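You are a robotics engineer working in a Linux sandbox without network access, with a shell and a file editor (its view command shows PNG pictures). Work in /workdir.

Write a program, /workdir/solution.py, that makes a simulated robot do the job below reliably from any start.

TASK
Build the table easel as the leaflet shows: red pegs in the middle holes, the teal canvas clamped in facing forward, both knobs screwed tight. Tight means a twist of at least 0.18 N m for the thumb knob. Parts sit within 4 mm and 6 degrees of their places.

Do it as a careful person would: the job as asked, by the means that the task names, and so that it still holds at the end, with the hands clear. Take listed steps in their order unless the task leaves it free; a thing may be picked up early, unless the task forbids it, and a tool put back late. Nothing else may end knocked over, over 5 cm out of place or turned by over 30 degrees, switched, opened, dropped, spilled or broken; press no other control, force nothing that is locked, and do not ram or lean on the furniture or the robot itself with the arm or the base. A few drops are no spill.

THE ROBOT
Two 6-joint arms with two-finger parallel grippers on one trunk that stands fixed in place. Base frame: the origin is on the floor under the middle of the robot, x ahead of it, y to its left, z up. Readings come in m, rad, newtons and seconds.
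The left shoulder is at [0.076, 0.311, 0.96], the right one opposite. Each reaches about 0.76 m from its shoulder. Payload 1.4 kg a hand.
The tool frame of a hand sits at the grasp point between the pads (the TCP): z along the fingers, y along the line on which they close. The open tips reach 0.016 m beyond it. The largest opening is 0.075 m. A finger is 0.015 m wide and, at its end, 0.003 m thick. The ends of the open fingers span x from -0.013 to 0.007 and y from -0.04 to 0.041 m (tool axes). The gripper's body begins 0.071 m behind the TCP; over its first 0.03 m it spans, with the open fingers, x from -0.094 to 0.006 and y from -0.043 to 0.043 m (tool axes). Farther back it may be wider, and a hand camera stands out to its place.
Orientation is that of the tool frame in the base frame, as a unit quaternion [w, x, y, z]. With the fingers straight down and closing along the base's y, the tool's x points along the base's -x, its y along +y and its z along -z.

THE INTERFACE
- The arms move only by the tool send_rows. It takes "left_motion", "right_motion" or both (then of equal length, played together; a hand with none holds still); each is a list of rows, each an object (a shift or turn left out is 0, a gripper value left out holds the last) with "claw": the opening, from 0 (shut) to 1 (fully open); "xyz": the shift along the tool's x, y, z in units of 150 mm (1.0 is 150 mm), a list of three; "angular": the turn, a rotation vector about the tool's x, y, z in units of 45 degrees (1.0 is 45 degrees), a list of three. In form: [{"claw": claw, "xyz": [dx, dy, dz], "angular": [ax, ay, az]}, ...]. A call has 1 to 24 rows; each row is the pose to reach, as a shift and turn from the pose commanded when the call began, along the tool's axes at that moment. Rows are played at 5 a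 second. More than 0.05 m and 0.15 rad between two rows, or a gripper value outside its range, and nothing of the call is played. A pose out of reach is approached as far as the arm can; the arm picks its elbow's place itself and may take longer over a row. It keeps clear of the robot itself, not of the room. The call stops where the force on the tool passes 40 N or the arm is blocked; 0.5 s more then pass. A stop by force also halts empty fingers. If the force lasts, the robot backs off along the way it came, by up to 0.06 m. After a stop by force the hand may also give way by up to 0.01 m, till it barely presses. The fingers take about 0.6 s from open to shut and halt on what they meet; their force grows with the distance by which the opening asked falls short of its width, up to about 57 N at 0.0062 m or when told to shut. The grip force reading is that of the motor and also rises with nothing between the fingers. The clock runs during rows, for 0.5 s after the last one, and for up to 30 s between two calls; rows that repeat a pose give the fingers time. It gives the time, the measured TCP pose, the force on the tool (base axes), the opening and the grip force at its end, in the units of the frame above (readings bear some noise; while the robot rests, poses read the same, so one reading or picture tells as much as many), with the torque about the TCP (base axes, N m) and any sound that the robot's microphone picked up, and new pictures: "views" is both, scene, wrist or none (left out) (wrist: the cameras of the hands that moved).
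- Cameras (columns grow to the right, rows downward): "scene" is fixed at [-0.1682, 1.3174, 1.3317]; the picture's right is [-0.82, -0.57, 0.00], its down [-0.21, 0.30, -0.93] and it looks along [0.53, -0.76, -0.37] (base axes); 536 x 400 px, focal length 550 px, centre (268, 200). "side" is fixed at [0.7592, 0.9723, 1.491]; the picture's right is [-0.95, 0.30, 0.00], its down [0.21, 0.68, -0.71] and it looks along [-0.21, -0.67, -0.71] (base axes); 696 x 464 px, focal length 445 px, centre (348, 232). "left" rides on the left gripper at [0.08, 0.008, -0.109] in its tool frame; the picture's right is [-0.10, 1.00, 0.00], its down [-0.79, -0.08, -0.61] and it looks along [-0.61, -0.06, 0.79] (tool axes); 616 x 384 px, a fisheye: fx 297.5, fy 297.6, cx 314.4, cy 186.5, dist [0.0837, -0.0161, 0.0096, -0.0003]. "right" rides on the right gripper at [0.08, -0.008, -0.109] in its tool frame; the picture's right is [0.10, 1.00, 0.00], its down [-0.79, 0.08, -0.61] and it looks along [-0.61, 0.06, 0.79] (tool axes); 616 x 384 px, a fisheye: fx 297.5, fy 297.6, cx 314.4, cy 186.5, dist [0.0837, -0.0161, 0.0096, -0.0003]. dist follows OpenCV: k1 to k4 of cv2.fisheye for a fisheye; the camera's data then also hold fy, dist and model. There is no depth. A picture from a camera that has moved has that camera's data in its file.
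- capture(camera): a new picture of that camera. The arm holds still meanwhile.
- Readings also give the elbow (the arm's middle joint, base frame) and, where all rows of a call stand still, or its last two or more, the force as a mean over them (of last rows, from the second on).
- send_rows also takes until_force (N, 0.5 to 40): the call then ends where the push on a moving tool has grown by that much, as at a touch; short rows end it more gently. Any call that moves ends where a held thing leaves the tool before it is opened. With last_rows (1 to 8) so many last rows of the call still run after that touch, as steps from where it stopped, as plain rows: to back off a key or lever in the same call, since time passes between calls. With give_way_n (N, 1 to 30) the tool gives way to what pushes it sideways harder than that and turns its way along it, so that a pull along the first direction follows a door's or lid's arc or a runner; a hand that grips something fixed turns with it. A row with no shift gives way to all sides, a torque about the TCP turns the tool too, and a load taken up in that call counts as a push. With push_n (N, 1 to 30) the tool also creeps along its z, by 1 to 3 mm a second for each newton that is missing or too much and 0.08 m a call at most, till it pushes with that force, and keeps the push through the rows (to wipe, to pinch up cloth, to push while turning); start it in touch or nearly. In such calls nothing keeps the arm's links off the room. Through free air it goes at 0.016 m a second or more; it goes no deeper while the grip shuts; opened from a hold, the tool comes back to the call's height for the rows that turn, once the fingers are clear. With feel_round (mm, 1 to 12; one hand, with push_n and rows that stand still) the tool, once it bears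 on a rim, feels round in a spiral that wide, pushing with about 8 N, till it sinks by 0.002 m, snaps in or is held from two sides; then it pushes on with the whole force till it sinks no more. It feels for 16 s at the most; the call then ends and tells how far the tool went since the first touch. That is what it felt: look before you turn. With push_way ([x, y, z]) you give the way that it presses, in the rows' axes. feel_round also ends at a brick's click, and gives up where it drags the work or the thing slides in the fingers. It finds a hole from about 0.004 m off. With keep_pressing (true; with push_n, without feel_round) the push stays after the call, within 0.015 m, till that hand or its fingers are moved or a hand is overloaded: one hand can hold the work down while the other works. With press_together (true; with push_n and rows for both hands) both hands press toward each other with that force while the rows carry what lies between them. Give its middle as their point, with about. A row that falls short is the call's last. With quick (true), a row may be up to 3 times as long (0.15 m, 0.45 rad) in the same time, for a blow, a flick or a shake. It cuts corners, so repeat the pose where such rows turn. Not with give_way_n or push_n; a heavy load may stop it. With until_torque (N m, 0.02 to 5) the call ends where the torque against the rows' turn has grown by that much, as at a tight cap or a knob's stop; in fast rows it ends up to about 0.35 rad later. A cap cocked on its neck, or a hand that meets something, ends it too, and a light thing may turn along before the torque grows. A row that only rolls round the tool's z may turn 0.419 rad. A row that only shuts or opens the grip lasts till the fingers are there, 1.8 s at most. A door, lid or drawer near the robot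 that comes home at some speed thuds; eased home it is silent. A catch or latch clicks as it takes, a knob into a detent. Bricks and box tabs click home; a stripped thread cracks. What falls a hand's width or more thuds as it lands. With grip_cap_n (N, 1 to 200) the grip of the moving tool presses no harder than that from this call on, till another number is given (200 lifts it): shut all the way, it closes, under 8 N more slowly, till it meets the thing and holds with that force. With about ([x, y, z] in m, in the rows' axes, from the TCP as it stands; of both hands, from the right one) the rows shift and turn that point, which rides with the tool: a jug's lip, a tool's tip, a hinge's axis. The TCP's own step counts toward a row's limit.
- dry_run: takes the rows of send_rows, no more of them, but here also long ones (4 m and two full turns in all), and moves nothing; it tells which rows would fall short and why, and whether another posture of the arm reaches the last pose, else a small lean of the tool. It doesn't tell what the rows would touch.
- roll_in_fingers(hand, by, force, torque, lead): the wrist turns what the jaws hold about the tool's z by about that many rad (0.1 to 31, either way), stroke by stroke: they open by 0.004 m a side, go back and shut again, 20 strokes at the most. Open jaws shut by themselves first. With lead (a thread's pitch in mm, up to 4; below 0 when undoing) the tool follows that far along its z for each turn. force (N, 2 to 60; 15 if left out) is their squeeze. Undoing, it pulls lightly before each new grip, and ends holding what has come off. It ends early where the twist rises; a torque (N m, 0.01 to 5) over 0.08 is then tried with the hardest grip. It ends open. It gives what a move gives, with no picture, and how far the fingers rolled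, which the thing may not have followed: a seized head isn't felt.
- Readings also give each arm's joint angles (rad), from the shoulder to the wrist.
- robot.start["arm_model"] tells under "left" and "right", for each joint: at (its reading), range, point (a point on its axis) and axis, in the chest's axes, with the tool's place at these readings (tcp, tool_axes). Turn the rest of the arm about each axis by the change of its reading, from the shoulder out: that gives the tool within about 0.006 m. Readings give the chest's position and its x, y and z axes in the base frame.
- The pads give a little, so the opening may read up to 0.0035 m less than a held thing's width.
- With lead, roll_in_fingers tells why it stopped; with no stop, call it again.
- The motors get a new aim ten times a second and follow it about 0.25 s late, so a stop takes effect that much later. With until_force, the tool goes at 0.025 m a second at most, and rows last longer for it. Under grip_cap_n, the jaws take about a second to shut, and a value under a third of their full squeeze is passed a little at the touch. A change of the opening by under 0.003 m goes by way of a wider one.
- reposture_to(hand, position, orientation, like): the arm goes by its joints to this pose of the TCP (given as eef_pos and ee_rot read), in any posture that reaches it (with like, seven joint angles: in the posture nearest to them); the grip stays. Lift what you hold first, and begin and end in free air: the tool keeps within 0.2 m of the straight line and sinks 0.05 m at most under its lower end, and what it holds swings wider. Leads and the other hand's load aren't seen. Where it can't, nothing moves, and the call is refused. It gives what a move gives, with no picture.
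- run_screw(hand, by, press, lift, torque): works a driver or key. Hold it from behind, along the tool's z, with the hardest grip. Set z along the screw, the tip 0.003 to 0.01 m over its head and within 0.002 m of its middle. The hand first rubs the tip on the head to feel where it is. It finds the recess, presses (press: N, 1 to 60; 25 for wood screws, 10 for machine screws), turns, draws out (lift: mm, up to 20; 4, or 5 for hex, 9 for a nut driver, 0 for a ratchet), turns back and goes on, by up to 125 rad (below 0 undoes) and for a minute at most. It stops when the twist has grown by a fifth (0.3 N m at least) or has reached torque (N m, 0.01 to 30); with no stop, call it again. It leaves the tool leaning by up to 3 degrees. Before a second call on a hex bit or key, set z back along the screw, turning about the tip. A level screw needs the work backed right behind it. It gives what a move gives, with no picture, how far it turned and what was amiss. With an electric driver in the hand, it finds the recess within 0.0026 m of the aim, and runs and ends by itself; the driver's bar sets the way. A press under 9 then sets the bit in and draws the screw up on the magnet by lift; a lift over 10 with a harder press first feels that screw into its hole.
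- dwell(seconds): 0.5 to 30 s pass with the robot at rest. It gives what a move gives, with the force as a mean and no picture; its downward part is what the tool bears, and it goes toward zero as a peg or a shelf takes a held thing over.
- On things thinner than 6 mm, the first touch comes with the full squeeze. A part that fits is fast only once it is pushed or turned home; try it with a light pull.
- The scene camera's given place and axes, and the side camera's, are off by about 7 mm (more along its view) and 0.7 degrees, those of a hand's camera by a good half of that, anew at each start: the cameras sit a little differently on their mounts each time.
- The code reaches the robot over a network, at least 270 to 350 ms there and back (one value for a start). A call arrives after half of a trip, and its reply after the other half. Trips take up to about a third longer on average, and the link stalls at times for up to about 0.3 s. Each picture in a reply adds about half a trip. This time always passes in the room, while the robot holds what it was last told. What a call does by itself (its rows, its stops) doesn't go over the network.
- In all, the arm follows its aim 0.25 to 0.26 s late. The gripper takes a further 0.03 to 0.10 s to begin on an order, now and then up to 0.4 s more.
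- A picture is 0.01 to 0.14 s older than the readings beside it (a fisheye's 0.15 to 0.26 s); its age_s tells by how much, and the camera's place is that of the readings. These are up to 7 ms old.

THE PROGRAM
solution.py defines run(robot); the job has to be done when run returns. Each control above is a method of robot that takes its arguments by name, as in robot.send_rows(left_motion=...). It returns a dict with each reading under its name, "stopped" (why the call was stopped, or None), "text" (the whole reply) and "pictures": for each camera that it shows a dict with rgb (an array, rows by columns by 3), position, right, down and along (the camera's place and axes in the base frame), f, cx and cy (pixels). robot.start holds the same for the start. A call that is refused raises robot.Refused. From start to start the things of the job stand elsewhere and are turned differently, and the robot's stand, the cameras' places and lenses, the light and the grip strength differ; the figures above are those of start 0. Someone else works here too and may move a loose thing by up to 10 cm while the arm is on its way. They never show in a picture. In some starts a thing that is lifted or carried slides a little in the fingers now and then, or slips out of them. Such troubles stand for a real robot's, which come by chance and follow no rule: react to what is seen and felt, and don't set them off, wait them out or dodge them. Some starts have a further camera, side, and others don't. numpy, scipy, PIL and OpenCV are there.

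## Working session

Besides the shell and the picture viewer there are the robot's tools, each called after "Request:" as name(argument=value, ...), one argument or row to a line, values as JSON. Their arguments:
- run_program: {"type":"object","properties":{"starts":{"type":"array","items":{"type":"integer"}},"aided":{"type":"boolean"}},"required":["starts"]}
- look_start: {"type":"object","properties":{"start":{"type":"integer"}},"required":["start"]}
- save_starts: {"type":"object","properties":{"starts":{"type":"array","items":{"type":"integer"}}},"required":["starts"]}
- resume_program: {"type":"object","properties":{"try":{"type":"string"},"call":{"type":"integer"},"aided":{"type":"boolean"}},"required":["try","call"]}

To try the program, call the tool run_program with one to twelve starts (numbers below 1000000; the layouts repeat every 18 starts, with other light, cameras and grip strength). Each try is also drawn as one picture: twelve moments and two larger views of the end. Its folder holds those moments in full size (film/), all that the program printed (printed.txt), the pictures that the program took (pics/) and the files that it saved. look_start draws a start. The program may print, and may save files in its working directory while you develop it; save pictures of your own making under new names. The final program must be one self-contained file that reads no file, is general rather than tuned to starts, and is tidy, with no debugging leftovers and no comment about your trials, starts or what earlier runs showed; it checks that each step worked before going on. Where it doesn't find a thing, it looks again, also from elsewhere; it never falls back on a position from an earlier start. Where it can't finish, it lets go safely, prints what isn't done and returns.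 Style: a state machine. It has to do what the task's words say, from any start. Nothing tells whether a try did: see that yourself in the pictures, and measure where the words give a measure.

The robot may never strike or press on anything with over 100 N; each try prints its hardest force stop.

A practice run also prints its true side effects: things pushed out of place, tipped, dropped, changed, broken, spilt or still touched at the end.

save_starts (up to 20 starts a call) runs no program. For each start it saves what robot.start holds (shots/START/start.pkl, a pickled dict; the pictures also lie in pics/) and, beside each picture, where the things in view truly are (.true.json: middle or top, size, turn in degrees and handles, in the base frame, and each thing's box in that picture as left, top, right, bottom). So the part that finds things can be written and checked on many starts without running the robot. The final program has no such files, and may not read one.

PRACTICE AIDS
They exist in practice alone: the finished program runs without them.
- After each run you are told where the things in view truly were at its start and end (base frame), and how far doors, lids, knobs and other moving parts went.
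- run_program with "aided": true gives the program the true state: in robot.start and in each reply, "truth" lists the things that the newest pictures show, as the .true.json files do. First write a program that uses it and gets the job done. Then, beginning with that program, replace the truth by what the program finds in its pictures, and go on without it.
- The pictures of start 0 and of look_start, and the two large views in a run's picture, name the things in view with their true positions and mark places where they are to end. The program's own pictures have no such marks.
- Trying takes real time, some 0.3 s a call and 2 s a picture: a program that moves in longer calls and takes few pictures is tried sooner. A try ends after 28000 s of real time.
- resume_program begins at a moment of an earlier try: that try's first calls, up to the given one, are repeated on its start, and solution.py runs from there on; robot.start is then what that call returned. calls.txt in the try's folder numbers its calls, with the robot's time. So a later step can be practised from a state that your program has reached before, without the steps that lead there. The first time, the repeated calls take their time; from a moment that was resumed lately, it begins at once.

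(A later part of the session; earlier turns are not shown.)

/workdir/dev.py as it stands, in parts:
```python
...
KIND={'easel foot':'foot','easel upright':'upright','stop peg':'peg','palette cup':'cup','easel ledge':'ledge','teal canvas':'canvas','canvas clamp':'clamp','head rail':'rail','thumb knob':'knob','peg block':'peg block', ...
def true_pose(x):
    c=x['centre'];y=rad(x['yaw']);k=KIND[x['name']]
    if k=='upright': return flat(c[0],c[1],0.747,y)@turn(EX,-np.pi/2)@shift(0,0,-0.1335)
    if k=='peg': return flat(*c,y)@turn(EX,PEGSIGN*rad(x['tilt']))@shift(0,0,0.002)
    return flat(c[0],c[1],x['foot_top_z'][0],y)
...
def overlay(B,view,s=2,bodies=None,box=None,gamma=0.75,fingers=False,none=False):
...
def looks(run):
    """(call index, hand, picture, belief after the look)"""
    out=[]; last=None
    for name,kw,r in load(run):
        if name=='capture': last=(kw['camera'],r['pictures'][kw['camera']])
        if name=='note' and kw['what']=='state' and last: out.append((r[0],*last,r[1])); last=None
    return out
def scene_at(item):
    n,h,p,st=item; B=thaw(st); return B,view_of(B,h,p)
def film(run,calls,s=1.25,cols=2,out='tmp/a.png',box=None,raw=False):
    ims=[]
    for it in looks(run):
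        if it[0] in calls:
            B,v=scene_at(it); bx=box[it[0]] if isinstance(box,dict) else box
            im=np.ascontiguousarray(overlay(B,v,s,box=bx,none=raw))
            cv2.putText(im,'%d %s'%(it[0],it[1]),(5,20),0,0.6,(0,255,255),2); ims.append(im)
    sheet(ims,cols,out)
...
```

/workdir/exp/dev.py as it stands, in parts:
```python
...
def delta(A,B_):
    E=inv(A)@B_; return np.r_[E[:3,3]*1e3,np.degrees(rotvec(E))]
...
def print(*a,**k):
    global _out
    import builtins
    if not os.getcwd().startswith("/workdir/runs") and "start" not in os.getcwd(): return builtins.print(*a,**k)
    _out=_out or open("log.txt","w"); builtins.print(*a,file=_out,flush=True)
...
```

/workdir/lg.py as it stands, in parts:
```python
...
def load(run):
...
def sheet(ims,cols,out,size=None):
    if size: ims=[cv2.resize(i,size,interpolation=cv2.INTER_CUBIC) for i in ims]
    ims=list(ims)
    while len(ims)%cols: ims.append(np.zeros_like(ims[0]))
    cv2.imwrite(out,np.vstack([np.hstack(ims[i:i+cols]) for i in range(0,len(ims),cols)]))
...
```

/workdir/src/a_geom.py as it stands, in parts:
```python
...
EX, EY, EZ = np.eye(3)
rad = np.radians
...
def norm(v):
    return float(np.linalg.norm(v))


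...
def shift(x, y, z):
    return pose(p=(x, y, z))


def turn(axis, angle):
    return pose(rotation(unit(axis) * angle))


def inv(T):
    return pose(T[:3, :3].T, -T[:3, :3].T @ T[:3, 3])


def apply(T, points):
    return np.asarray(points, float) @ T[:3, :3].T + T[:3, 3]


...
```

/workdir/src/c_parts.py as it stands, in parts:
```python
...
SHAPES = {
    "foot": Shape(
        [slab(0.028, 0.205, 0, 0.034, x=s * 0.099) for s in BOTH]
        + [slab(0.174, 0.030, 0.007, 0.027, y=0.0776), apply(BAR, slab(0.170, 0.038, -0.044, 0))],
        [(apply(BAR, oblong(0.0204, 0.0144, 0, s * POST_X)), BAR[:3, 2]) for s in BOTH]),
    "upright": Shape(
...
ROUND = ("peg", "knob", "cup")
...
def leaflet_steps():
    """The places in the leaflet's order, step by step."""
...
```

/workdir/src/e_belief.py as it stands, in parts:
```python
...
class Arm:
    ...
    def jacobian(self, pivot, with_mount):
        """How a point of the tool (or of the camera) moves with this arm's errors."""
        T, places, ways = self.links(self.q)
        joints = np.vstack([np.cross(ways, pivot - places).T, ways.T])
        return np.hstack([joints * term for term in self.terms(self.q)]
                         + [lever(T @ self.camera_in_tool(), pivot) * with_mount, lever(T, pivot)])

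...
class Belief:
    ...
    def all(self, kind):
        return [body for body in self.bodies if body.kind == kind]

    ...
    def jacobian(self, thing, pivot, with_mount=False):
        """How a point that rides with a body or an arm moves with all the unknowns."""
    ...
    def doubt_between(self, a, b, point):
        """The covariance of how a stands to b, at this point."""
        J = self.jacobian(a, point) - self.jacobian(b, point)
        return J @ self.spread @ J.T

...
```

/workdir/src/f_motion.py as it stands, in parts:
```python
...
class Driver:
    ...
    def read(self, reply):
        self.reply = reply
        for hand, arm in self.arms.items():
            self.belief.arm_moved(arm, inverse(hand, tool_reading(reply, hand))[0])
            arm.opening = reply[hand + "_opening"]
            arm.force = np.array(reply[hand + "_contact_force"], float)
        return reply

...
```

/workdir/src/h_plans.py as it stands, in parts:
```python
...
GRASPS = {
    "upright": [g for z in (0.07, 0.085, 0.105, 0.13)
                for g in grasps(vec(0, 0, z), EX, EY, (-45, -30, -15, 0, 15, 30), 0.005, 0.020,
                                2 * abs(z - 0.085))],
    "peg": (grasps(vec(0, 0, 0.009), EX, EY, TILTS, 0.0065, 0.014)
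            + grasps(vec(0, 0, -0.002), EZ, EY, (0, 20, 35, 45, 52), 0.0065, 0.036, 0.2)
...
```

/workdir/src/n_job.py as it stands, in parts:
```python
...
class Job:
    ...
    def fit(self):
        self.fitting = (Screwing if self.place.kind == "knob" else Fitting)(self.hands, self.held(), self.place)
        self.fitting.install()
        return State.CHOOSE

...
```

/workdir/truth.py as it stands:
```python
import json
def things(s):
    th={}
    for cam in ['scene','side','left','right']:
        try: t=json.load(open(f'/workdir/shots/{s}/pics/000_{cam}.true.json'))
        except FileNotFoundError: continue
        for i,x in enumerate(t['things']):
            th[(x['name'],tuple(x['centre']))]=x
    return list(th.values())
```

```bash
cd /workdir; grep "^==" runs/021_start115/log.txt | grep -v CHOOSE | awk '{printf "%s %s%s c%s t%s u%s | ", $2,$3,$4,$6,$8,$10} END {print ""}'; echo; grep "^==" runs/021_start113/log.txt | grep -v CHOOSE | awk '{printf "%s %s%s c%s t%s u%s | ", $2,$3,$4,$6,$8,$10} END {print ""}'; sed -n '/== FIT knob 8/,/== SWEEP knob 9/p' runs/021_start115/log.txt | cut -c1-170 | grep -v "grip miss\|opening" | head -90
```

```text
SURVEY upright0 c0 t0 u2 | SWEEP upright0 c26 t48 u45 | SWEEP upright0 c34 t93 u49 | SWEEP upright0 c49 t138 u56 | SEARCH upright0 c63 t172 u59 | SWEEP upright0 c74 t216 u71 | PUT_DOWN upright0 c74 t216 u72 | FETCH upright0 c82 t238 u75 | FIT upright0 c91 t256 u76 | CHECK upright0 c113 t301 u81 | SWEEP upright1 c113 t301 u81 | FETCH upright1 c113 t301 u83 | FIT upright1 c125 t330 u84 | CHECK upright1 c152 t391 u94 | SWEEP peg2 c152 t391 u94 | FETCH peg2 c152 t391 u94 | FETCH peg2 c171 t444 u105 | FIT peg2 c182 t474 u109 | CHECK peg2 c220 t549 u120 | SWEEP peg3 c220 t549 u120 | FETCH peg3 c220 t549 u120 | FETCH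 peg3 c238 t592 u125 | FIT peg3 c246 t611 u128 | CHECK peg3 c267 t655 u136 | SWEEP ledge4 c267 t655 u136 | FETCH ledge4 c267 t655 u136 | ARRANGE ledge4 c267 t655 u136 | FETCH ledge4 c288 t721 u159 | FETCH ledge4 c306 t762 u163 | FIT ledge4 c315 t783 u165 | CHECK ledge4 c364 t892 u172 | CHECK ledge4 c389 t947 u182 | CHECK ledge4 c415 t1010 u193 | CHECK ledge4 c440 t1066 u202 | SWEEP canvas5 c444 t1078 u205 | FETCH canvas5 c444 t1078 u206 | RECOVER canvas5 c449 t1099 u212 | SEARCH canvas5 c449 t1099 u212 | SWEEP canvas5 c466 t1162 u226 | FETCH canvas5 c466 t1162 u228 | RECOVER canvas5 c470 t1176 u232 | SEARCH canvas5 c472 t1181 u233 | SWEEP canvas5 c490 t1246 u247 | FETCH canvas5 c490 t1246 u249 | RECOVER canvas5 c494 t1266 u254 | SEARCH canvas5 c494 t1266 u254 | SWEEP canvas5 c507 t1315 u269 | FETCH canvas5 c507 t1315 u272 | ARRANGE canvas5 c507 t1315 u274 | FETCH canvas5 c525 t1382 u346 | FIT canvas5 c536 t1417 u355 | CHECK canvas5 c598 t1554 u370 | SWEEP clamp6 c598 t1554 u370 | TIDY clamp6 c598 t1554 u370 | TIDY clamp6 c598 t1554 u370 | TIDY clamp6 c598 t1554 u370 | TIDY clamp6 c598 t1554 u370 | TIDY clamp6 c598 t1554 u370 | TIDY clamp6 c598 t1554 u370 | TIDY clamp6 c598 t1554 u370 | TIDY clamp6 c598 t1554 u370 | FETCH clamp6 c598 t1554 u370 | FETCH clamp6 c618 t1611 u379 | FIT clamp6 c627 t1632 u380 | CHECK clamp6 c661 t1704 u386 | SWEEP rail7 c661 t1704 u386 | FETCH rail7 c661 t1704 u386 | FIT rail7 c671 t1729 u388 | SEARCH rail7 c701 t1790 u395 | CHECK rail7 c715 t1834 u402 | SWEEP knob8 c715 t1834 u402 | FETCH knob8 c715 t1834 u403 | FIT knob8 c725 t1862 u406 | TIGHTEN knob8 c748 t1919 u412 | SEARCH knob8 c865 t2225 u417 | SWEEP knob9 c881 t2279 u430 | FETCH knob9 c881 t2279 u430 | FIT knob9 c891 t2304 u432 | TIGHTEN knob9 c914 t2361 u438 | 

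SURVEY upright0 c0 t0 u2 | SWEEP upright0 c26 t49 u46 | FETCH upright0 c26 t49 u49 | FIT upright0 c34 t94 u50 | CHECK upright0 c56 t139 u57 | SWEEP upright1 c56 t139 u57 | FETCH upright1 c56 t139 u58 | FIT upright1 c66 t162 u59 | CHECK upright1 c91 t214 u66 | SWEEP peg2 c91 t214 u66 | FETCH peg2 c91 t214 u66 | FETCH peg2 c108 t260 u74 | FIT peg2 c118 t287 u78 | CHECK peg2 c149 t346 u85 | SWEEP peg3 c149 t346 u85 | FETCH peg3 c149 t346 u86 | FETCH peg3 c167 t392 u93 | FIT peg3 c176 t413 u96 | CHECK peg3 c212 t485 u108 | SWEEP ledge4 c212 t485 u108 | FETCH ledge4 c212 t485 u108 | ARRANGE ledge4 c212 t485 u108 | FETCH ledge4 c229 t542 u131 | RECOVER ledge4 c229 t542 u132 | FETCH ledge4 c229 t542 u132 | ARRANGE ledge4 c229 t542 u132 | CLEAR ledge4 c229 t542 u150 | FETCH ledge4 c246 t604 u157 | ARRANGE ledge4 c246 t604 u157 | FETCH ledge4 c262 t659 u182 | FIT ledge4 c270 t679 u184 | CHECK ledge4 c314 t775 u191 | CHECK ledge4 c338 t831 u199 | CHECK ledge4 c363 t885 u207 | CHECK ledge4 c388 t937 u215 | SWEEP canvas5 c392 t945 u217 | FETCH canvas5 c392 t945 u218 | ARRANGE canvas5 c392 t945 u219 | FETCH canvas5 c420 t1033 u248 | FIT canvas5 c431 t1062 u252 | CHECK canvas5 c452 t1109 u262 | SWEEP clamp6 c452 t1109 u262 | FETCH clamp6 c452 t1109 u262 | RECOVER clamp6 c452 t1109 u263 | FETCH clamp6 c452 t1109 u263 | ARRANGE clamp6 c452 t1109 u263 | SEARCH clamp6 c472 t1167 u281 | SWEEP clamp6 c487 t1220 u291 | FETCH clamp6 c487 t1220 u291 | FIT clamp6 c495 t1236 u293 | CHECK clamp6 c544 t1336 u305 | CHECK clamp6 c579 t1413 u316 | CHECK clamp6 c616 t1496 u327 | CHECK clamp6 c652 t1572 u336 | SWEEP rail7 c656 t1583 u338 | FETCH rail7 c656 t1583 u338 | FIT rail7 c666 t1609 u341 | CHECK rail7 c690 t1661 u346 | SWEEP knob8 c690 t1661 u346 | FETCH knob8 c690 t1661 u346 | FIT knob8 c699 t1685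 u350 | TIGHTEN knob8 c719 t1729 u353 | SWEEP knob9 c875 t2102 u358 | FETCH knob9 c875 t2102 u358 | FIT knob9 c884 t2122 u361 | TIGHTEN knob9 c905 t2171 u367 | 
== FIT knob 8 call 725 t 1862 cpu 406
  look l 728 lea 0.94/114 led 0.90/26 upr 0.76/20 upr 0.43/7 can 0.52/15 cla 0.43/87 rai 0.84/87 kno 0.75/28
  look r 731 foo 0.55/79 led 0.75/17 upr 0.89/49 upr 0.80/37 cla 0.37/39 rai 0.94/37 kno 0.72/23
  look l 733 lea 0.99/109 led 0.91/33 upr 0.75/23 upr 0.79/7 can 0.50/17 cla 0.34/89 rai 0.81/102 kno 0.63/28
  look r 734 foo 0.56/78 led 0.75/17 upr 0.88/49 upr 0.82/37 cla 0.35/39 rai 0.94/37 kno 0.70/24
lined [  -0.6    0.9    4.8    0.1    0.4   -0.3] bias [   1.0    0.6   -3.7    0.6    1.3   -0.0]
 in [   0.5    0.2    6.1   -0.0   -0.0    0.0]
 adv 5.5 [   0.2    0.2    5.9   -0.3   -0.0   -0.1]
  look l 737 lea 0.96/107 led 0.88/34 upr 0.73/26 upr 0.75/8 can 0.49/17 cla 0.28/85 rai 0.80/100 kno 0.59/28
  look r 738 foo 0.53/78 led 0.75/17 upr 0.90/49 upr 0.91/33 cla 0.32/40 rai 0.95/38 kno 0.48/20
seen [   0.3    0.2    6.7   -0.4   -0.3   -0.5] [([0.479, 0.208, 1.025], 29.0, 12), ([0.462, -0.133, 0.75], 55.0, 0)]
  entered knob 0 [   0.3   -0.2]
 adv 3.7 [   0.3    0.8    5.7   -0.1   -0.1    0.0]
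 adv 2.7 [   0.6    1.0    5.6   -0.2   -0.1   -0.2]
  look l 747 led 1.00/14 upr 0.96/9 cla 0.95/26 rai 0.99/85 kno 0.84/44
released [   0.9    0.4    6.3   -0.7   -0.3 -149.8] [([0.479, 0.207, 1.024], -120.0, 12), ([0.462, -0.133, 0.75], 55.0, 0)] [([0.487, 0.269, 0.769], 119.0, 0)]
== CHOOSE knob 8 call 748 t 1919 cpu 412
== TIGHTEN knob 8 call 748 t 1919 cpu 412
  stroke left [  66.0  204.0   25.0]
  look l 750 lea 0.97/110 led 0.97/27 upr 0.74/20 upr 0.82/4 can 0.48/13 cla 0.38/86 rai 0.82/98 kno 0.75/39
  look l 752 lea 0.96/107 led 0.94/36 upr 0.73/24 upr 0.78/7 can 0.66/15 cla 0.34/70 rai 0.83/106 kno 0.69/43
  turned 138 False depth 6.1 [([0.479, 0.207, 1.024], 102.0, 12), ([0.462, -0.133, 0.75], 55.0, 0)]
  turned 138 False depth 5.7 [([0.479, 0.207, 1.023], -36.0, 12), ([0.462, -0.133, 0.75], 55.0, 0)]
  turned 138 False depth 5.4 [([0.479, 0.207, 1.023], -173.0, 12), ([0.462, -0.133, 0.75], 55.0, 0)]
  look l 773 lea 0.97/103 led 0.95/37 upr 0.77/26 upr 0.80/10 can 0.61/16 cla 0.28/81 rai 0.80/104 kno 0.68/44
  turned 138 False depth 4.9 [([0.479, 0.207, 1.023], 50.0, 12), ([0.462, -0.133, 0.75], 55.0, 0)]
  turned 137 False depth 4.6 [([0.479, 0.207, 1.022], -87.0, 12), ([0.462, -0.133, 0.75], 55.0, 0)]
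  turned 137 False depth 4.2 [([0.479, 0.208, 1.022], 135.0, 12), ([0.462, -0.133, 0.75], 55.0, 0)]
  look l 795 lea 0.97/102 led 0.92/37 upr 0.78/26 upr 0.84/10 can 0.59/16 cla 0.31/80 rai 0.80/101 kno 0.65/44
  turned 138 False depth 3.7 [([0.479, 0.208, 1.021], -2.0, 12), ([0.462, -0.133, 0.75], 55.0, 0)]
  turned 138 False depth 3.4 [([0.479, 0.207, 1.021], -139.0, 12), ([0.462, -0.133, 0.75], 55.0, 0)]
  turned 137 False depth 3.0 [([0.479, 0.208, 1.021], 84.0, 13), ([0.462, -0.133, 0.75], 55.0, 0)]
  look l 816 lea 0.97/103 led 0.95/41 upr 0.75/26 upr 0.90/12 can 0.61/16 cla 0.23/70 rai 0.80/102 kno 0.71/44
  turned 138 False depth 2.5 [([0.479, 0.208, 1.02], -55.0, 13), ([0.462, -0.133, 0.75], 55.0, 0)]
  turned 137 False depth 2.1 [([0.479, 0.208, 1.02], 168.0, 12), ([0.462, -0.133, 0.75], 55.0, 0)]
  turned 138 False depth 1.7 [([0.479, 0.208, 1.02], 31.0, 13), ([0.462, -0.133, 0.75], 55.0, 0)]
  look l 835 lea 0.96/103 led 0.96/40 upr 0.75/27 upr 0.82/12 can 0.58/15 cla 0.24/71 rai 0.79/102 kno 0.60/44
  turned 138 False depth 1.3 [([0.479, 0.208, 1.019], -106.0, 13), ([0.462, -0.133, 0.75], 55.0, 0)]
  turned 137 False depth 0.9 [([0.479, 0.208, 1.019], 117.0, 12), ([0.462, -0.133, 0.75], 55.0, 0)]
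  turned 100 True depth 0.5 [([0.48, 0.207, 1.019], 16.0, 12), ([0.462, -0.133, 0.75], 55.0, 0)]
  look l 857 lea 0.97/102 led 0.95/41 upr 0.77/28 upr 0.89/13 can 0.53/15 cla 0.24/70 rai 0.77/103 kno 0.71/38
  turned 7 True depth 0.3 [([0.48, 0.207, 1.019], 9.0, 12), ([0.462, -0.133, 0.75], 55.0, 0)]
  look l 864 lea 0.93/87 led 0.96/43 upr 0.75/30 upr 0.86/13 can 0.78/11 cla 0.27/66 rai 0.83/112 kno 0.64/39
== CHOOSE knob 8 call 865 t 2225 cpu 417
== SEARCH knob 8 call 865 t 2225 cpu 417
  look l 867 foo 0.78/114 lea 0.62/14 led 0.86/51 upr 0.80/36 upr 0.89/39 can 0.58/12 cla 0.58/77 rai 0.81/84 kno 0.87/27
  look l 870 foo 0.89/101 lea 1.00/53 led 0.88/67 upr 0.68/28 upr 0.89/21 can 0.80/16 cla 0.52/70 rai 0.91/81 kno 0.91/24
  look r 874 foo 0.79/107 lea 0.97/88 led 0.84/59 upr 0.71/19 can 0.45/17 cla 0.54/26 rai 0.59/26 kno 0.70/28
  look l 878 foo 0.86/86 lea 0.98/75 led 0.88/89 upr 0.99/10 can 0.79/12
  look l 881 foo 0.88/112 lea 0.89/55 led 0.86/78 upr 0.78/14 can 0.49/5 cla 0.54/48 rai 0.38/35
   on easel clamp 0 0.57 235
   on easel clamp 6 0.53 243
   on easel clamp 12 0.42 280
   on easel clamp 18 0.31 274
   on easel clamp 24 0.22 266
   on easel clamp 30 0.15 214
   on easel clamp 36 0.10 198
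   on easel clamp 42 0.11 204
   on easel clamp 48 0.05 133
   on easel clamp 54 0.09 195
   on easel clamp 60 0.11 290
   on easel clamp 66 0.13 315
   on easel clamp 72 0.13 411
   on easel clamp 78 0.09 436
  search clamp True [ 466.8  265.4  953.3] on easel [([0.476, 0.262, 0.951], 119.0, 12)]
== CHOOSE knob 8 call 881 t 2279 cpu 430
== SWEEP knob 9 call 881 t 2279 cpu 430
```

```bash
cd /workdir; for r in 110 113 115 117; do echo == $r; grep "misplacement \(ledge\|canvas\|clamp\|rail\)\|^released" runs/021_start$r/log.txt | uniq | cut -c1-190 | tail -n +5; done
```

```text
== 110
released [  -0.9   -1.7    3.5    1.1    0.9   -0.2] [([0.574, 0.104, 0.828], -95.0, 81), ([0.574, 0.203, 0.827], -59.0, 82)] [([0.588, 0.154, 0.769], -88.0, 0)]
released [  -1.2   -1.0    0.1    0.3   -0.2   -0.2] [([0.58, 0.103, 0.827], -90.0, 82), ([0.576, 0.202, 0.827], -59.0, 82)] [([0.59, 0.153, 0.769], -88.0, 0)]
released [  -0.5    0.4   -1.7    4.1    0.5   -0.1] [([0.47, 0.304, 0.845], -8.0, 8)] [([0.473, 0.32, 0.769], -8.0, 0)]
  misplacement ledge [  -0.2    0.4   -1.6] 4.1
  misplacement ledge [  -0.4    0.3   -1.9] 4.7
released [   0.3    1.7   -1.0    4.7    0.2    0.2] [([0.471, 0.303, 0.845], -8.0, 7)] [([0.473, 0.32, 0.769], -8.0, 0)]
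  misplacement ledge [   0.7    1.6   -1.0] 4.7
  misplacement ledge [  -0.1    0.5   -1.5] 4.5
released [   0.0    0.9   -1.7    4.6    0.4    0.4] [([0.471, 0.303, 0.845], -8.0, 7)] [([0.473, 0.32, 0.769], -8.0, 0)]
  misplacement ledge [   0.5    0.8   -1.7] 4.7
  misplacement ledge [  -0.1    0.2   -1.5] 4.5
released [  -0.2    0.8   -1.4    3.9    0.3    0.5] [([0.471, 0.304, 0.845], -8.0, 8)] [([0.473, 0.32, 0.769], -8.0, 0)]
  misplacement ledge [   0.3    0.7   -1.4] 4.0
released [   1.1    0.1   -0.9    0.3    0.2   -0.0] [([0.475, 0.314, 0.899], -8.0, 12)] [([0.473, 0.322, 0.769], -8.0, 0)]
  misplacement canvas [   1.3   -0.1   -0.9] 0.3
released [  -0.6    0.8   -2.3   -0.2    0.3    0.0] [([0.474, 0.334, 0.951], -8.0, 13)] [([0.473, 0.322, 0.769], -8.0, 0)]
  misplacement clamp [   0.3    2.3   -2.3] 0.4
released [   0.1   -0.4   -0.1    0.2    0.3   -0.4] [([0.477, 0.353, 1.003], -9.0, 12)] [([0.473, 0.322, 0.769], -8.0, 0)]
  misplacement rail [   1.1    1.5   -0.1] 0.6
released [   0.4    0.5    6.3   -0.7   -0.1 -113.9] [([0.429, 0.366, 1.024], 21.0, 12), ([0.707, -0.301, 0.75], 161.0, 0)] [([0.473, 0.322, 0.769], -9.0, 0)]
released [  -0.7    0.3    5.7   -0.0   -0.1 -113.7] [([0.428, 0.364, 1.019], 111.0, 12), ([0.527, 0.35, 1.024], 142.0, 12)] [([0.472, 0.322, 0.769], -9.0, 0)]
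== 113
released [  -0.2    1.1   -2.4    4.2    0.4    0.2] [([0.398, 0.101, 0.845], -70.0, 8)] [([0.414, 0.107, 0.769], -70.0, 0)]
  misplacement ledge [  -0.8    0.9   -1.9] 4.3
  misplacement ledge [  -0.8    0.4   -1.0] 4.7
released [   0.2    0.6   -1.6    4.2    0.2    0.1] [([0.398, 0.101, 0.845], -70.0, 8)] [([0.414, 0.107, 0.769], -70.0, 0)]
  misplacement ledge [  -0.3    0.6   -1.4] 4.2
  misplacement ledge [   0.4    0.4   -1.8] 4.1
released [   0.1    0.6   -1.5    4.5    0.1    0.3] [([0.398, 0.101, 0.845], -70.0, 7)] [([0.414, 0.107, 0.769], -70.0, 0)]
  misplacement ledge [  -0.1    0.6   -1.3] 4.5
  misplacement ledge [  -1.2    2.7   -7.1] 5.5
released [   0.6    1.2   -1.5    4.0    0.1    0.5] [([0.398, 0.101, 0.845], -70.0, 7)] [([0.414, 0.107, 0.769], -70.0, 0)]
  misplacement ledge [   0.4    1.3   -1.3] 4.0
  misplacement ledge [   0.6   -0.3   -1.3] 4.3
released [  -2.0    0.3   -0.7   -0.0   -0.0    0.1] [([0.437, 0.113, 0.9], -118.0, 12)] [([0.444, 0.106, 0.769], -119.0, 0)]
  misplacement canvas [  -2.0    0.4   -0.7] 0.1
released [   0.2   -0.3   -0.8   -7.6   -0.2    0.0] [([0.463, 0.106, 0.952], -53.0, 19)] [([0.453, 0.1, 0.769], -53.0, 0)]
  misplacement clamp [  -1.4    2.9   -0.5] 7.6
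  misplacement clamp [  -0.1    1.9   -1.0] 7.6
released [   1.4    0.5   -0.2   -5.2   -0.5    0.1] [([0.463, 0.106, 0.952], -53.0, 19)] [([0.453, 0.1, 0.769], -53.0, 0)]
  misplacement clamp [   0.4    2.4    0.3] 5.2
  misplacement clamp [   1.3    0.8    0.3] 6.8
released [   0.6   -0.1    0.3   -5.4   -0.1    0.1] [([0.463, 0.106, 0.952], -53.0, 19)] [([0.453, 0.1, 0.769], -53.0, 0)]
  misplacement clamp [  -0.1    1.7    1.0] 5.4
  misplacement clamp [   0.9    2.5    0.1] 6.9
released [   1.5    0.8    0.1   -5.4   -0.5    0.5] [([0.463, 0.106, 0.952], -53.0, 19)] [([0.453, 0.1, 0.769], -53.0, 0)]
  misplacement clamp [   0.9    2.4    0.9] 5.4
  misplacement clamp [   0.5    1.4   -0.2] 6.3
released [  -0.7    0.6   -0.2    0.8   -0.0   -0.2] [([0.477, 0.118, 1.003], 127.0, 12)] [([0.453, 0.1, 0.769], -53.0, 0)]
  misplacement rail [  -0.0    0.9    0.7] 0.8
released [   0.5    1.5    6.0   -1.1   -0.3 -102.2] [([0.391, -0.113, 0.75], -3.0, 0), ([0.452, 0.162, 1.024], -61.0, 13)] [([0.453, 0.1, 0.769], -53.0, 0)]
released [  -0.1    1.4    6.3   -1.0   -0.9  -71.9] [([0.512, 0.083, 1.024], -22.0, 12), ([0.451, 0.161, 1.019], 17.0, 12)] [([0.453, 0.1, 0.769], -53.0, 0)]
== 115
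released [   0.6    0.7   -2.4    4.2   -0.4   -0.2] [([0.532, 0.226, 0.845], -170.0, 8)] [([0.536, 0.21, 0.769], -170.0, 0)]
  misplacement ledge [   0.3    0.4   -1.5] 4.2
  misplacement ledge [   0.8    0.5   -1.3] 4.8
released [  -0.1    0.7   -2.1    4.4   -0.2   -0.1] [([0.533, 0.226, 0.845], -170.0, 8)] [([0.536, 0.21, 0.769], -170.0, 0)]
  misplacement ledge [  -0.5    0.3   -1.4] 4.4
  misplacement ledge [   0.2    0.1   -1.1] 4.3
released [  -0.1    0.8   -1.7    4.4   -0.3   -0.3] [([0.533, 0.226, 0.845], -170.0, 8)] [([0.536, 0.21, 0.769], -170.0, 0)]
  misplacement ledge [  -0.6    0.3   -1.1] 4.4
  misplacement ledge [  -0.2    0.3   -1.1] 5.4
released [   0.2    0.8   -1.8    4.4   -0.3   -0.3] [([0.533, 0.226, 0.845], -170.0, 8)] [([0.536, 0.21, 0.769], -170.0, 0)]
  misplacement ledge [  -0.4    0.2   -1.3] 4.5
  misplacement ledge [  -0.8    0.3   -1.1] 4.3
released [   0.5    2.2   -0.4   -0.7   -0.0   -1.2] [([0.493, 0.273, 0.899], 121.0, 13)] [([0.487, 0.269, 0.769], 119.0, 0)]
  misplacement canvas [   0.5    2.8   -0.4] 1.4
released [   0.8    0.2   -1.8   -0.2   -0.0   -0.3] [([0.476, 0.263, 0.951], 119.0, 13)] [([0.487, 0.269, 0.769], 119.0, 0)]
  misplacement clamp [   0.8    0.2   -1.8] 0.4
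released [  -0.1    0.9   -0.3   -0.3    0.0   -0.1] [([0.457, 0.252, 1.003], 119.0, 13)] [([0.487, 0.269, 0.769], 119.0, 0)]
  misplacement rail [  -0.6    0.8   -0.2] 0.7
released [   0.9    0.4    6.3   -0.7   -0.3 -149.8] [([0.479, 0.207, 1.024], -120.0, 12), ([0.462, -0.133, 0.75], 55.0, 0)] [([0.487, 0.269, 0.769], 119.0, 0)]
released [   1.7    0.4    7.1   -0.7   -0.2 -161.6] [([0.48, 0.207, 1.018], 9.0, 13), ([0.43, 0.294, 1.024], 15.0, 12)] [([0.487, 0.269, 0.769], 119.0, 0)]
== 117
released [   0.9   -2.3   -0.0    0.3    0.0   -0.1] [([0.525, 0.117, 0.828], -86.0, 82), ([0.516, 0.217, 0.827], -75.0, 82)] [([0.534, 0.169, 0.769], -83.0, 0)]
released [   1.4    1.1   -1.9    4.2    0.5    0.4] [([0.55, 0.207, 0.845], 26.0, 7)] [([0.542, 0.222, 0.769], 26.0, 0)]
  misplacement ledge [  -1.6    0.1   -1.3] 4.2
  misplacement ledge [  -1.7    0.3   -0.3] 5.1
released [   1.2    1.7   -1.2    2.9    0.2    0.4] [([0.55, 0.207, 0.845], 26.0, 9)] [([0.542, 0.222, 0.769], 26.0, 0)]
  misplacement ledge [  -0.3    1.1   -1.1] 2.9
released [   2.7   -2.7    3.5    0.8    0.3    0.4] [([0.569, 0.235, 0.904], 12.0, 18)] [([0.56, 0.244, 0.769], 10.0, 0)]
  misplacement canvas [   3.0   -3.5    3.5] 1.0
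  misplacement canvas [   6.2   -2.2    2.8] 5.8
  misplacement canvas [   5.3   -5.1    1.4] 6.3
  misplacement canvas [   6.2   -3.9    1.8] 6.2
  misplacement canvas [   5.6   -4.6    2.6] 6.8
released [   1.6   -0.2    1.0   -4.5   -0.1    0.5] [([0.559, 0.256, 0.953], 10.0, 19)] [([0.56, 0.244, 0.769], 10.0, 0)]
  misplacement clamp [   0.9    0.8    1.2] 4.6
  misplacement clamp [   0.8    1.3    1.4] 6.2
released [   1.0   -0.6    1.0   -5.4   -0.1    0.1] [([0.559, 0.257, 0.953], 10.0, 18)] [([0.56, 0.244, 0.769], 10.0, 0)]
  misplacement clamp [   0.3    0.5    1.4] 5.4
  misplacement clamp [   0.8    0.7    1.1] 6.2
released [   0.9    0.9    1.1   -4.6    0.0    0.0] [([0.558, 0.256, 0.953], 10.0, 18)] [([0.56, 0.244, 0.769], 10.0, 0)]
  misplacement clamp [   0.3    1.8    1.5] 4.6
  misplacement clamp [   0.3    0.9    2.1] 5.5
released [   0.0   -0.3    1.0   -3.2    0.2    0.2] [([0.557, 0.255, 0.954], 10.0, 18)] [([0.56, 0.244, 0.769], 10.0, 0)]
  misplacement clamp [  -0.5    0.4    1.4] 3.2
released [  -1.0   -1.2   -0.4   -0.3   -0.2   -0.2] [([0.555, 0.277, 1.003], 10.0, 13)] [([0.56, 0.244, 0.769], 10.0, 0)]
  misplacement rail [   0.7    1.6    0.0] 0.4
  misplacement ledge [  -0.3   -0.6   -1.3] 4.7
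  misplacement canvas [   6.0   -2.0    1.3] 6.7
  misplacement clamp [  -1.0    0.6    1.6] 3.6
  misplacement rail [   0.7    1.6    0.0] 0.4
```

```bash
cd /workdir; cat moved.py; cat > rel.py <<'E'
# true poses of the easel's parts relative to their places, over time:  rel.py run kind
exec(open('/workdir/dev.py').read())
run,kinds=sys.argv[1],sys.argv[2:]; PL=sum(leaflet_steps(),[]); last={}; F=None; n=0
for name,kw,r in load(run):
    if name in('note','start') or not isinstance(r,dict): continue
    n+=1
    for x in r.get('truth',[]):
        if KIND[x['name']]=='foot': F=x
    for x in r.get('truth',[]):
        k=KIND[x['name']]
        if k in kinds and F:
            T=true_pose(F); c=apply(inv(T),x['centre'])
            P=min((p for p in PL if p.kind==k),key=lambda p:norm(apply(p.local,SHAPES[k].middle)-c)); d=(apply(inv(P.local),c)-SHAPES[k].middle)*1e3
            if norm(d)<25:
                v=np.r_[d,(x['yaw']-F['yaw']+180)%360-180,x['tilt']]
                if id(P) not in last or np.abs(v-last[id(P)])[[0,1,2,4] if k in ROUND else slice(None)].max()>1.6: print(n,name,k,np.round(v,1)); last[id(P)]=v
E
python3 rel.py 021_start113 canvas clamp ledge | tail -32; echo; python3 rel.py 021_start117 canvas | tail -22
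```

```text
# when did things truly move (aided runs)
import sys; from lg import *
run=sys.argv[1]; last={}; n=0
for name,kw,r in load(run):
    if name=='note': continue
    if name!='start': n+=1
    if isinstance(r,dict):
        for x in r.get('truth',[]):
            if len(sys.argv)>2 and not any(k in x['name'] for k in sys.argv[2:]): continue
            L=last.setdefault(x['name'],[]); v=(tuple(x['centre']),x['yaw'],x['tilt'])
            if v not in L: L.append(v); print(n,name,x['name'],v)
918 send_rows clamp [  -1.0    1.0   -0.7    0.0   19.0]
923 send_rows clamp [  -0.6   -2.0   -0.3    0.0   18.0]
925 send_rows clamp [   0.4    1.2   -0.7    0.0   19.0]
929 send_rows clamp [   0.0   -1.2   -0.1    0.0   18.0]
938 send_rows clamp [   0.4    1.2   -0.7    0.0   19.0]
942 send_rows clamp [   0.8   -1.8   -0.3    0.0   18.0]
944 send_rows clamp [   0.4    1.2   -0.7    0.0   19.0]
948 send_rows clamp [   0.8   -1.8   -0.3    0.0   18.0]
950 send_rows clamp [   0.4    1.2   -0.7    0.0   19.0]
955 send_rows clamp [   0.0   -1.2   -0.1    0.0   18.0]
957 send_rows clamp [   0.4    1.2   -0.7    0.0   19.0]
969 send_rows clamp [   0.0   -1.2   -0.1    0.0   18.0]
971 send_rows clamp [   0.4    1.2   -0.7    0.0   19.0]
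982 send_rows clamp [   0.8   -1.8   -0.3    0.0   18.0]
984 send_rows clamp [   0.4    1.2   -0.7    0.0   19.0]
988 send_rows clamp [   0.8   -1.8   -0.3    0.0   18.0]
990 send_rows clamp [   0.4    1.2   -0.7    0.0   19.0]
996 send_rows clamp [   0.0   -1.2   -0.1    0.0   18.0]
998 send_rows clamp [   0.4    1.2   -0.7    0.0   19.0]
1002 send_rows clamp [   0.0   -1.2   -0.1    0.0   18.0]
1004 send_rows clamp [   0.4    1.2   -0.7    0.0   19.0]
1008 send_rows clamp [   0.0   -1.2   -0.1    0.0   18.0]
1010 send_rows clamp [   0.4    1.2   -0.7    0.0   19.0]
1016 send_rows clamp [   0.0   -1.2   -0.1    0.0   18.0]
1018 send_rows clamp [   0.4    1.2   -0.7    0.0   19.0]
1022 send_rows clamp [   0.0   -1.2   -0.1    0.0   18.0]
1038 send_rows clamp [   0.4    1.2   -0.7    0.0   19.0]
1044 send_rows clamp [   0.8   -1.8   -0.3    0.0   18.0]
1046 send_rows clamp [  -0.2    0.4   -0.8    0.0   19.0]
1052 send_rows clamp [   0.2   -2.6   -0.4    0.0   18.0]
1054 send_rows clamp [   0.4    1.2   -0.7    0.0   19.0]
1059 send_rows clamp [   0.0   -1.2   -0.1    0.0   18.0]

532 send_rows canvas [  -1.5   -5.6   23.3   -4.0   12.0]
537 send_rows canvas [   2.4   -4.7   15.3   -4.0   11.0]
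543 send_rows canvas [  -1.1   -5.8    8.9   -5.0   10.0]
546 send_rows canvas [  -0.1   -4.9    4.0   -4.0   11.0]
547 send_rows canvas [   1.6   -6.3    3.7   -5.0   11.0]
551 send_rows canvas [   3.8   -5.7    3.9   -4.0   12.0]
552 send_rows canvas [  -0.5   -7.1    4.6   -4.0   12.0]
556 send_rows canvas [   1.6   -6.3    3.7   -3.0   13.0]
557 send_rows canvas [   3.6   -6.9    4.6   -3.0   13.0]
558 send_rows canvas [   0.7   -6.1    3.8   -3.0   13.0]
562 send_rows canvas [   2.8   -5.5    3.9   -3.0   13.0]
564 send_rows canvas [   3.4   -7.8    4.4   -3.0   13.0]
568 send_rows canvas [   7.3   -4.0    3.2    2.0   18.0]
638 send_rows canvas [   7.0   -5.7    1.8    0.0   18.0]
651 send_rows canvas [   7.3   -3.8    2.2    0.0   19.0]
674 send_rows canvas [   7.0   -5.7    1.8    0.0   18.0]
690 send_rows canvas [   7.5   -2.8    2.4    0.0   18.0]
714 send_rows canvas [   7.9   -5.9    1.8    0.0   17.0]
725 send_rows canvas [   7.5   -2.8    2.4    0.0   18.0]
747 send_rows canvas [   7.1   -4.7    2.0    1.0   17.0]
781 send_rows canvas [   7.5   -2.8    2.4    0.0   18.0]
```

```bash
cd /workdir; sed -i 's/>1.6: print/>3.1: print/' rel.py; python3 rel.py 021_start113 canvas | head -20; python3 rel.py 021_start110 canvas | head -12;  python3 rel.py 021_start115 canvas | head -12; sed -n '/== FIT canvas/,/== CHECK canvas/p' runs/021_start117/log.txt | cut -c1-150; ls runs/021_start113/film
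```

```text
433 send_rows canvas [   2.3    0.6   21.5    0.0   12.0]
437 send_rows canvas [   0.2   -0.0   13.2   -1.0   12.0]
440 send_rows canvas [  -0.6   -0.8    3.9   -1.0   12.0]
441 send_rows canvas [   0.8   -0.4   -0.1   -1.0   12.0]
449 send_rows canvas [  -2.7   -2.3   -0.5    1.0   12.0]
452 send_rows canvas [  -2.1   -5.1   -2.2    1.0    7.0]
530 send_rows canvas [  -0.6   -8.2   -2.8    1.0    6.0]
629 send_rows canvas [  -0.4   -4.7   -2.1    2.0    8.0]
702 send_rows canvas [  -0.7   -0.0   24.5    1.0   13.0]
707 send_rows canvas [  -0.4    0.5   12.3    1.0   12.0]
710 send_rows canvas [  -0.2    0.5    3.1    1.0   12.0]
711 send_rows canvas [  -0.0    0.3   -1.0    1.0   12.0]
720 send_rows canvas [   3.1   -0.2   -1.1    0.0   12.0]
543 send_rows canvas [   1.9   -4.1   10.3    5.0   12.0]
552 send_rows canvas [  -0.2   -8.9    5.2    5.0   13.0]
555 send_rows canvas [  -1.8   -5.7    5.9    5.0   14.0]
561 send_rows canvas [  -0.9   -4.6    9.2    4.0   14.0]
567 send_rows canvas [   2.7   -4.6   10.2    4.0   12.0]
570 send_rows canvas [   1.8   -4.8    3.0    4.0   12.0]
574 send_rows canvas [   3.7   -1.4    3.7    3.0   14.0]
579 send_rows canvas [   4.7   -0.9   10.0    3.0   14.0]
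586 send_rows canvas [   1.0   -1.9    2.6    2.0   12.0]
591 send_rows canvas [   1.0   -1.1   -1.3    2.0   12.0]
1014 send_rows canvas [   0.7    2.4   -0.6    0.0   12.0]
== FIT canvas 5 call 530 t 1372 cpu 319
  look l 533 lea 0.70/76 upr 0.78/85 can 0.36/54
  look r 536 foo 0.85/50 led 0.69/70 upr 0.54/35 upr 0.52/34 can 0.72/105
  look l 538 lea 0.70/78 upr 0.86/55 can 0.33/46
  look r 539 foo 0.84/51 led 0.75/54 upr 0.55/42 upr 0.69/38 can 0.63/86
lined [   2.9   -1.3    9.9   -0.5   -0.5    0.2] bias [  -2.4    0.0    0.8    5.3    3.1    0.9]
  look l 541 lea 0.71/76 upr 0.86/54 can 0.32/46
  look r 542 foo 0.85/50 led 0.76/54 upr 0.57/41 upr 0.62/39 can 0.62/84
lined [   1.2   -1.3    8.9   -0.2   -0.3    0.1] bias [  -1.1   -0.3    1.9    6.9    1.0    0.8]
  look l 544 lea 0.67/79 upr 0.77/54 can 0.28/45
  look r 545 foo 0.84/50 led 0.77/53 upr 0.61/42 upr 0.74/41 can 0.62/82
lined [  -2.0   -1.3    3.5    0.4    0.4   -0.4] bias [  -0.3   -1.0    1.9    5.2    1.7    1.0]
 in [  -0.8   -0.4    3.7   -0.0    0.1    0.0]
 adv 1.0 [   1.8   -0.3    3.0   -0.0   -0.4   -0.1]
  look l 548 lea 0.69/82 upr 0.87/46 can 0.33/44
  look r 549 foo 0.85/51 led 0.75/54 upr 0.64/46 upr 0.70/45 can 0.62/82
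seen [   1.7   -1.3    3.6    0.6   -0.6   -0.6] [([0.565, 0.233, 0.905], 6.0, 11)]
  entered canvas 0 [   0.0   -0.0]
 adv -1.4 [   2.1   -2.0    2.5   -0.4   -0.7   -0.1]
 adv -2.5 [   3.0   -2.9    2.6   -0.6   -0.6    0.0]
 adv -2.4 [  -0.2   -2.6    3.1   -0.3   -0.6   -0.2]
  look l 553 lea 0.66/82 upr 0.80/55 can 0.33/48
  look r 554 foo 0.82/51 led 0.74/53 upr 0.62/45 upr 0.73/46 can 0.64/78
seen [  -0.5   -3.5    4.2    0.6   -1.0   -1.5] [([0.563, 0.231, 0.906], 7.0, 12)]
 adv -0.8 [   0.2   -3.0    2.6   -0.5   -0.5   -0.3]
 adv -2.4 [   1.5   -3.5    2.6   -0.6   -0.7   -0.2]
 adv -2.4 [   3.5   -2.1    3.5   -0.5   -1.0   -0.2]
 adv -1.5 [   0.6   -3.0    3.1   -0.7   -0.6   -0.4]
  look l 559 lea 0.73/84 upr 0.88/57 can 0.39/58
  look r 560 foo 0.83/51 led 0.73/53 upr 0.66/45 upr 0.73/46 can 0.64/78
seen [   0.4   -4.2    4.3   -0.6   -0.7   -1.2] [([0.565, 0.232, 0.906], 8.0, 13)]
 adv -0.7 [   0.4   -3.2    2.8   -0.6   -0.2   -0.7]
 adv -2.2 [   0.6   -4.5    2.4   -0.6   -0.4   -0.8]
 adv -2.6 [   1.0   -3.4    2.8   -0.4   -0.6   -0.5]
 adv -2.2 [   1.8   -4.7    2.9   -0.5   -0.7   -0.7]
  look l 565 lea 0.64/85 upr 0.77/63 can 0.38/58
  look r 566 foo 0.83/51 led 0.77/52 upr 0.68/45 upr 0.73/46 can 0.64/78
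seen [   2.2   -4.9    4.9   -0.3   -1.0   -1.4] [([0.567, 0.231, 0.906], 8.0, 13)]
  look l 569 lea 0.67/84 upr 0.89/43 can 0.16/37
  look r 570 foo 0.85/53 led 0.74/53 upr 0.66/45 upr 0.72/44 can 0.63/76
released [   2.7   -2.7    3.5    0.8    0.3    0.4] [([0.569, 0.235, 0.904], 12.0, 18)] [([0.56, 0.244, 0.769], 10.0, 0)]
== CHOOSE canvas 5 call 571 t 1450 cpu 328
== CHECK canvas 5 call 571 t 1450 cpu 328
00_0s.png
01_49s.png
02_134s.png
03_238s.png
04_374s.png
05_599s.png
06_917s.png
07_1144s.png
08_1413s.png
09_1744s.png
10_2150s.png
11_2576s.png
```

```bash
cd /workdir; cat > tmp/t2.py <<'E'
exec(open('/workdir/dev.py').read())
film('021_start117',[538,539,529,526],s=1.3,cols=2)
E
sed -n '/== FETCH canvas/,/== FIT canvas/p' runs/021_start117/log.txt | cut -c1-150 | tail -12; python3 tmp/t2.py
```

```text
  easel at [ -10.3   -3.5    0.0    0.0   -0.0   -1.5]
== CHOOSE canvas 5 call 519 t 1342 cpu 313
== FETCH canvas 5 call 519 t 1342 cpu 313
  fetch canvas 0.67 True
  take canvas 0.95 left 13 skew 16 
  look l 522 can 0.62/64 cla 0.53/43 rai 0.59/50
  look l 524 can 1.00/18 can 0.35/87 cla 0.39/106 rai 0.60/44
  grip miss [  -1.3    0.2   -1.3   -0.0    0.1    0.0]
  opening 15.6
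  look l 530 can 0.25/11 can 0.30/84 cla 0.35/61 rai 0.57/51
  in hand change [   0.0    0.0    0.0    0.0    0.0    0.0]
== FIT canvas 5 call 530 t 1372 cpu 319
```

```bash
cd /workdir; cat > tmp/t2.py <<'E'
exec(open('/workdir/dev.py').read())
film('021_start117',[524,530,538,539],s=1.3,cols=2)
E
python3 tmp/t2.py
```

```text
(no output)
```

View /workdir/tmp/a.png

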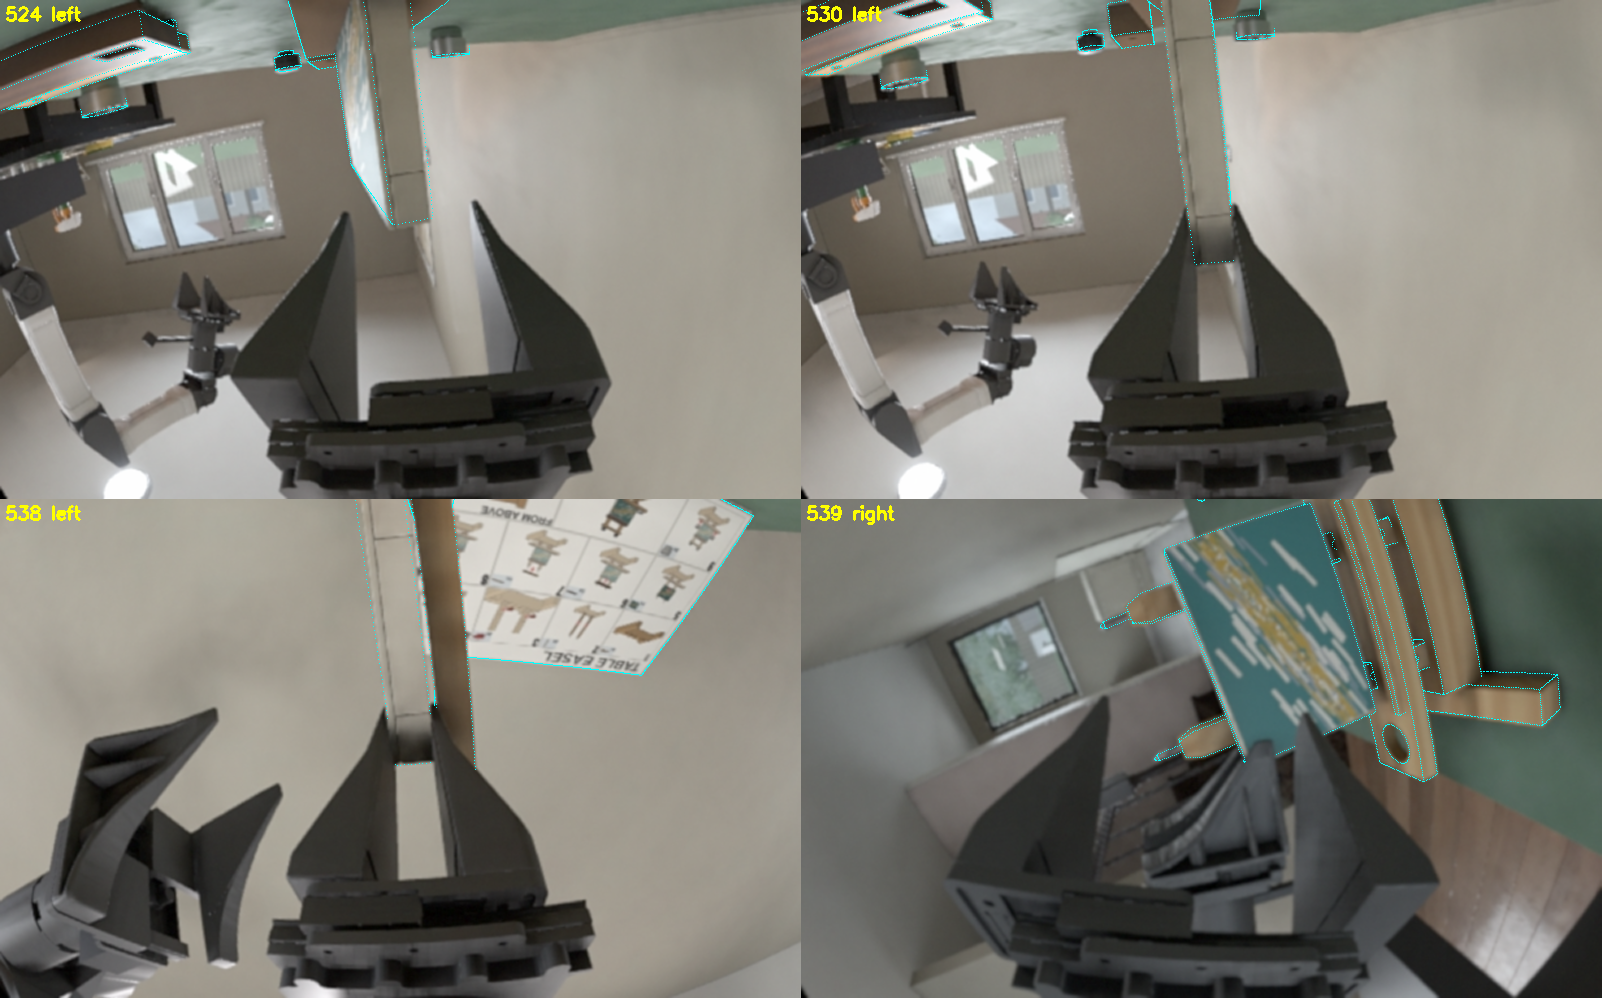

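```bash
cd /workdir; cat > tmp/t2.py <<'E'
exec(open('/workdir/dev.py').read())
np.set_printoptions(precision=1,suppress=True,linewidth=200)
run='021_start117'; L=looks(run); ims=[]
for n in (530,533,536,539):
    it=[i for i in L if i[0]==n][0]; B,v=scene_at(it); c=B.all('canvas')[0]; a=c.parent
    J=B.jacobian(c,c.middle)-B.jacobian(a,c.middle); S=J@B.spread@J.T
    print(n,'local',delta(inv(GRASPS['canvas'][13].T),c.local),'sd in hand',np.sqrt(np.diag(S))*[1e3,1e3,1e3,57,57,57],'vs foot',np.sqrt(np.diag(B.doubt_between(c,B.foot,c.middle)))*[1e3,1e3,1e3,57,57,57])
    if n in(530,539):
        base=c.local
        for ang in (0,-2,-4,-6,4):
            c.local=base@shift(0.068*(1 if apply(base,[0.07,0,0.06])[2]<apply(base,[-0.07,0,0.06])[2] else -1),0,0); piv=inv(base)@c.local; c.local=base@piv@turn(EZ,rad(ang))@inv(piv)
            f=B.fit(v,c); print('  ',ang,'q %.2f'%f.quality,f.motion*[1e3,1e3,1e3,57,57,57])
            if ang in(0,-4): ims.append(np.ascontiguousarray(overlay(B,v,3,box=(230,0,490,220))))
sheet(ims,2,'tmp/a.png')
E
python3 tmp/t2.py
```

```text
530 local [ 0.8  0.  -1.4  0.  -0.   0. ] sd in hand [7.5 2.3 2.9 1.7 0.7 5.3] vs foot [7.8 3.3 3.2 1.7 0.8 5.4]
   0 q 0.30 [-9.6  2.  -2.   1.3 -0.1 -7.1]
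   -2 q 0.26 [-1.8  2.8 -1.9  1.3 -0.1 -1. ]
   -4 q 0.26 [-1.3  2.9 -1.9  1.3 -0.  -0.5]
   -6 q 0.26 [-1.8  3.  -2.   1.3 -0.  -0.7]
   4 q 0.31 [-5.1  1.8 -1.6  1.1 -0.  -4.2]
533 local [ 0.8  0.  -1.4  0.  -0.   0. ] sd in hand [2.5 7.4 3.5 0.9 2.1 5.3] vs foot [2.6 7.4 3.6 0.9 2.1 5.3]
536 local [-1.7  1.  -2.2 -1.   1.4  1.7] sd in hand [0.9 1.  1.1 0.5 0.4 0.6] vs foot [0.8 0.9 0.9 0.5 0.3 0.6]
539 local [-1.4  1.5 -2.1 -1.1  1.5  2.2] sd in hand [0.7 0.7 0.9 0.4 0.3 0.5] vs foot [0.6 0.7 0.7 0.4 0.2 0.4]
   0 q 0.63 [ 0.1  0.6 -0.4 -0.2  0.1  0.3]
   -2 q 0.64 [-0.6  1.  -0.5 -0.3 -0.  -0.2]
   -4 q 0.65 [-1.1  2.7 -0.6 -0.2  0.   0.4]
   -6 q 0.62 [-1.5  3.6 -0.6 -0.1 -0.   0.4]
   4 q 0.64 [ 2.  -3.6  0.5 -0.5  0.  -0.7]
```

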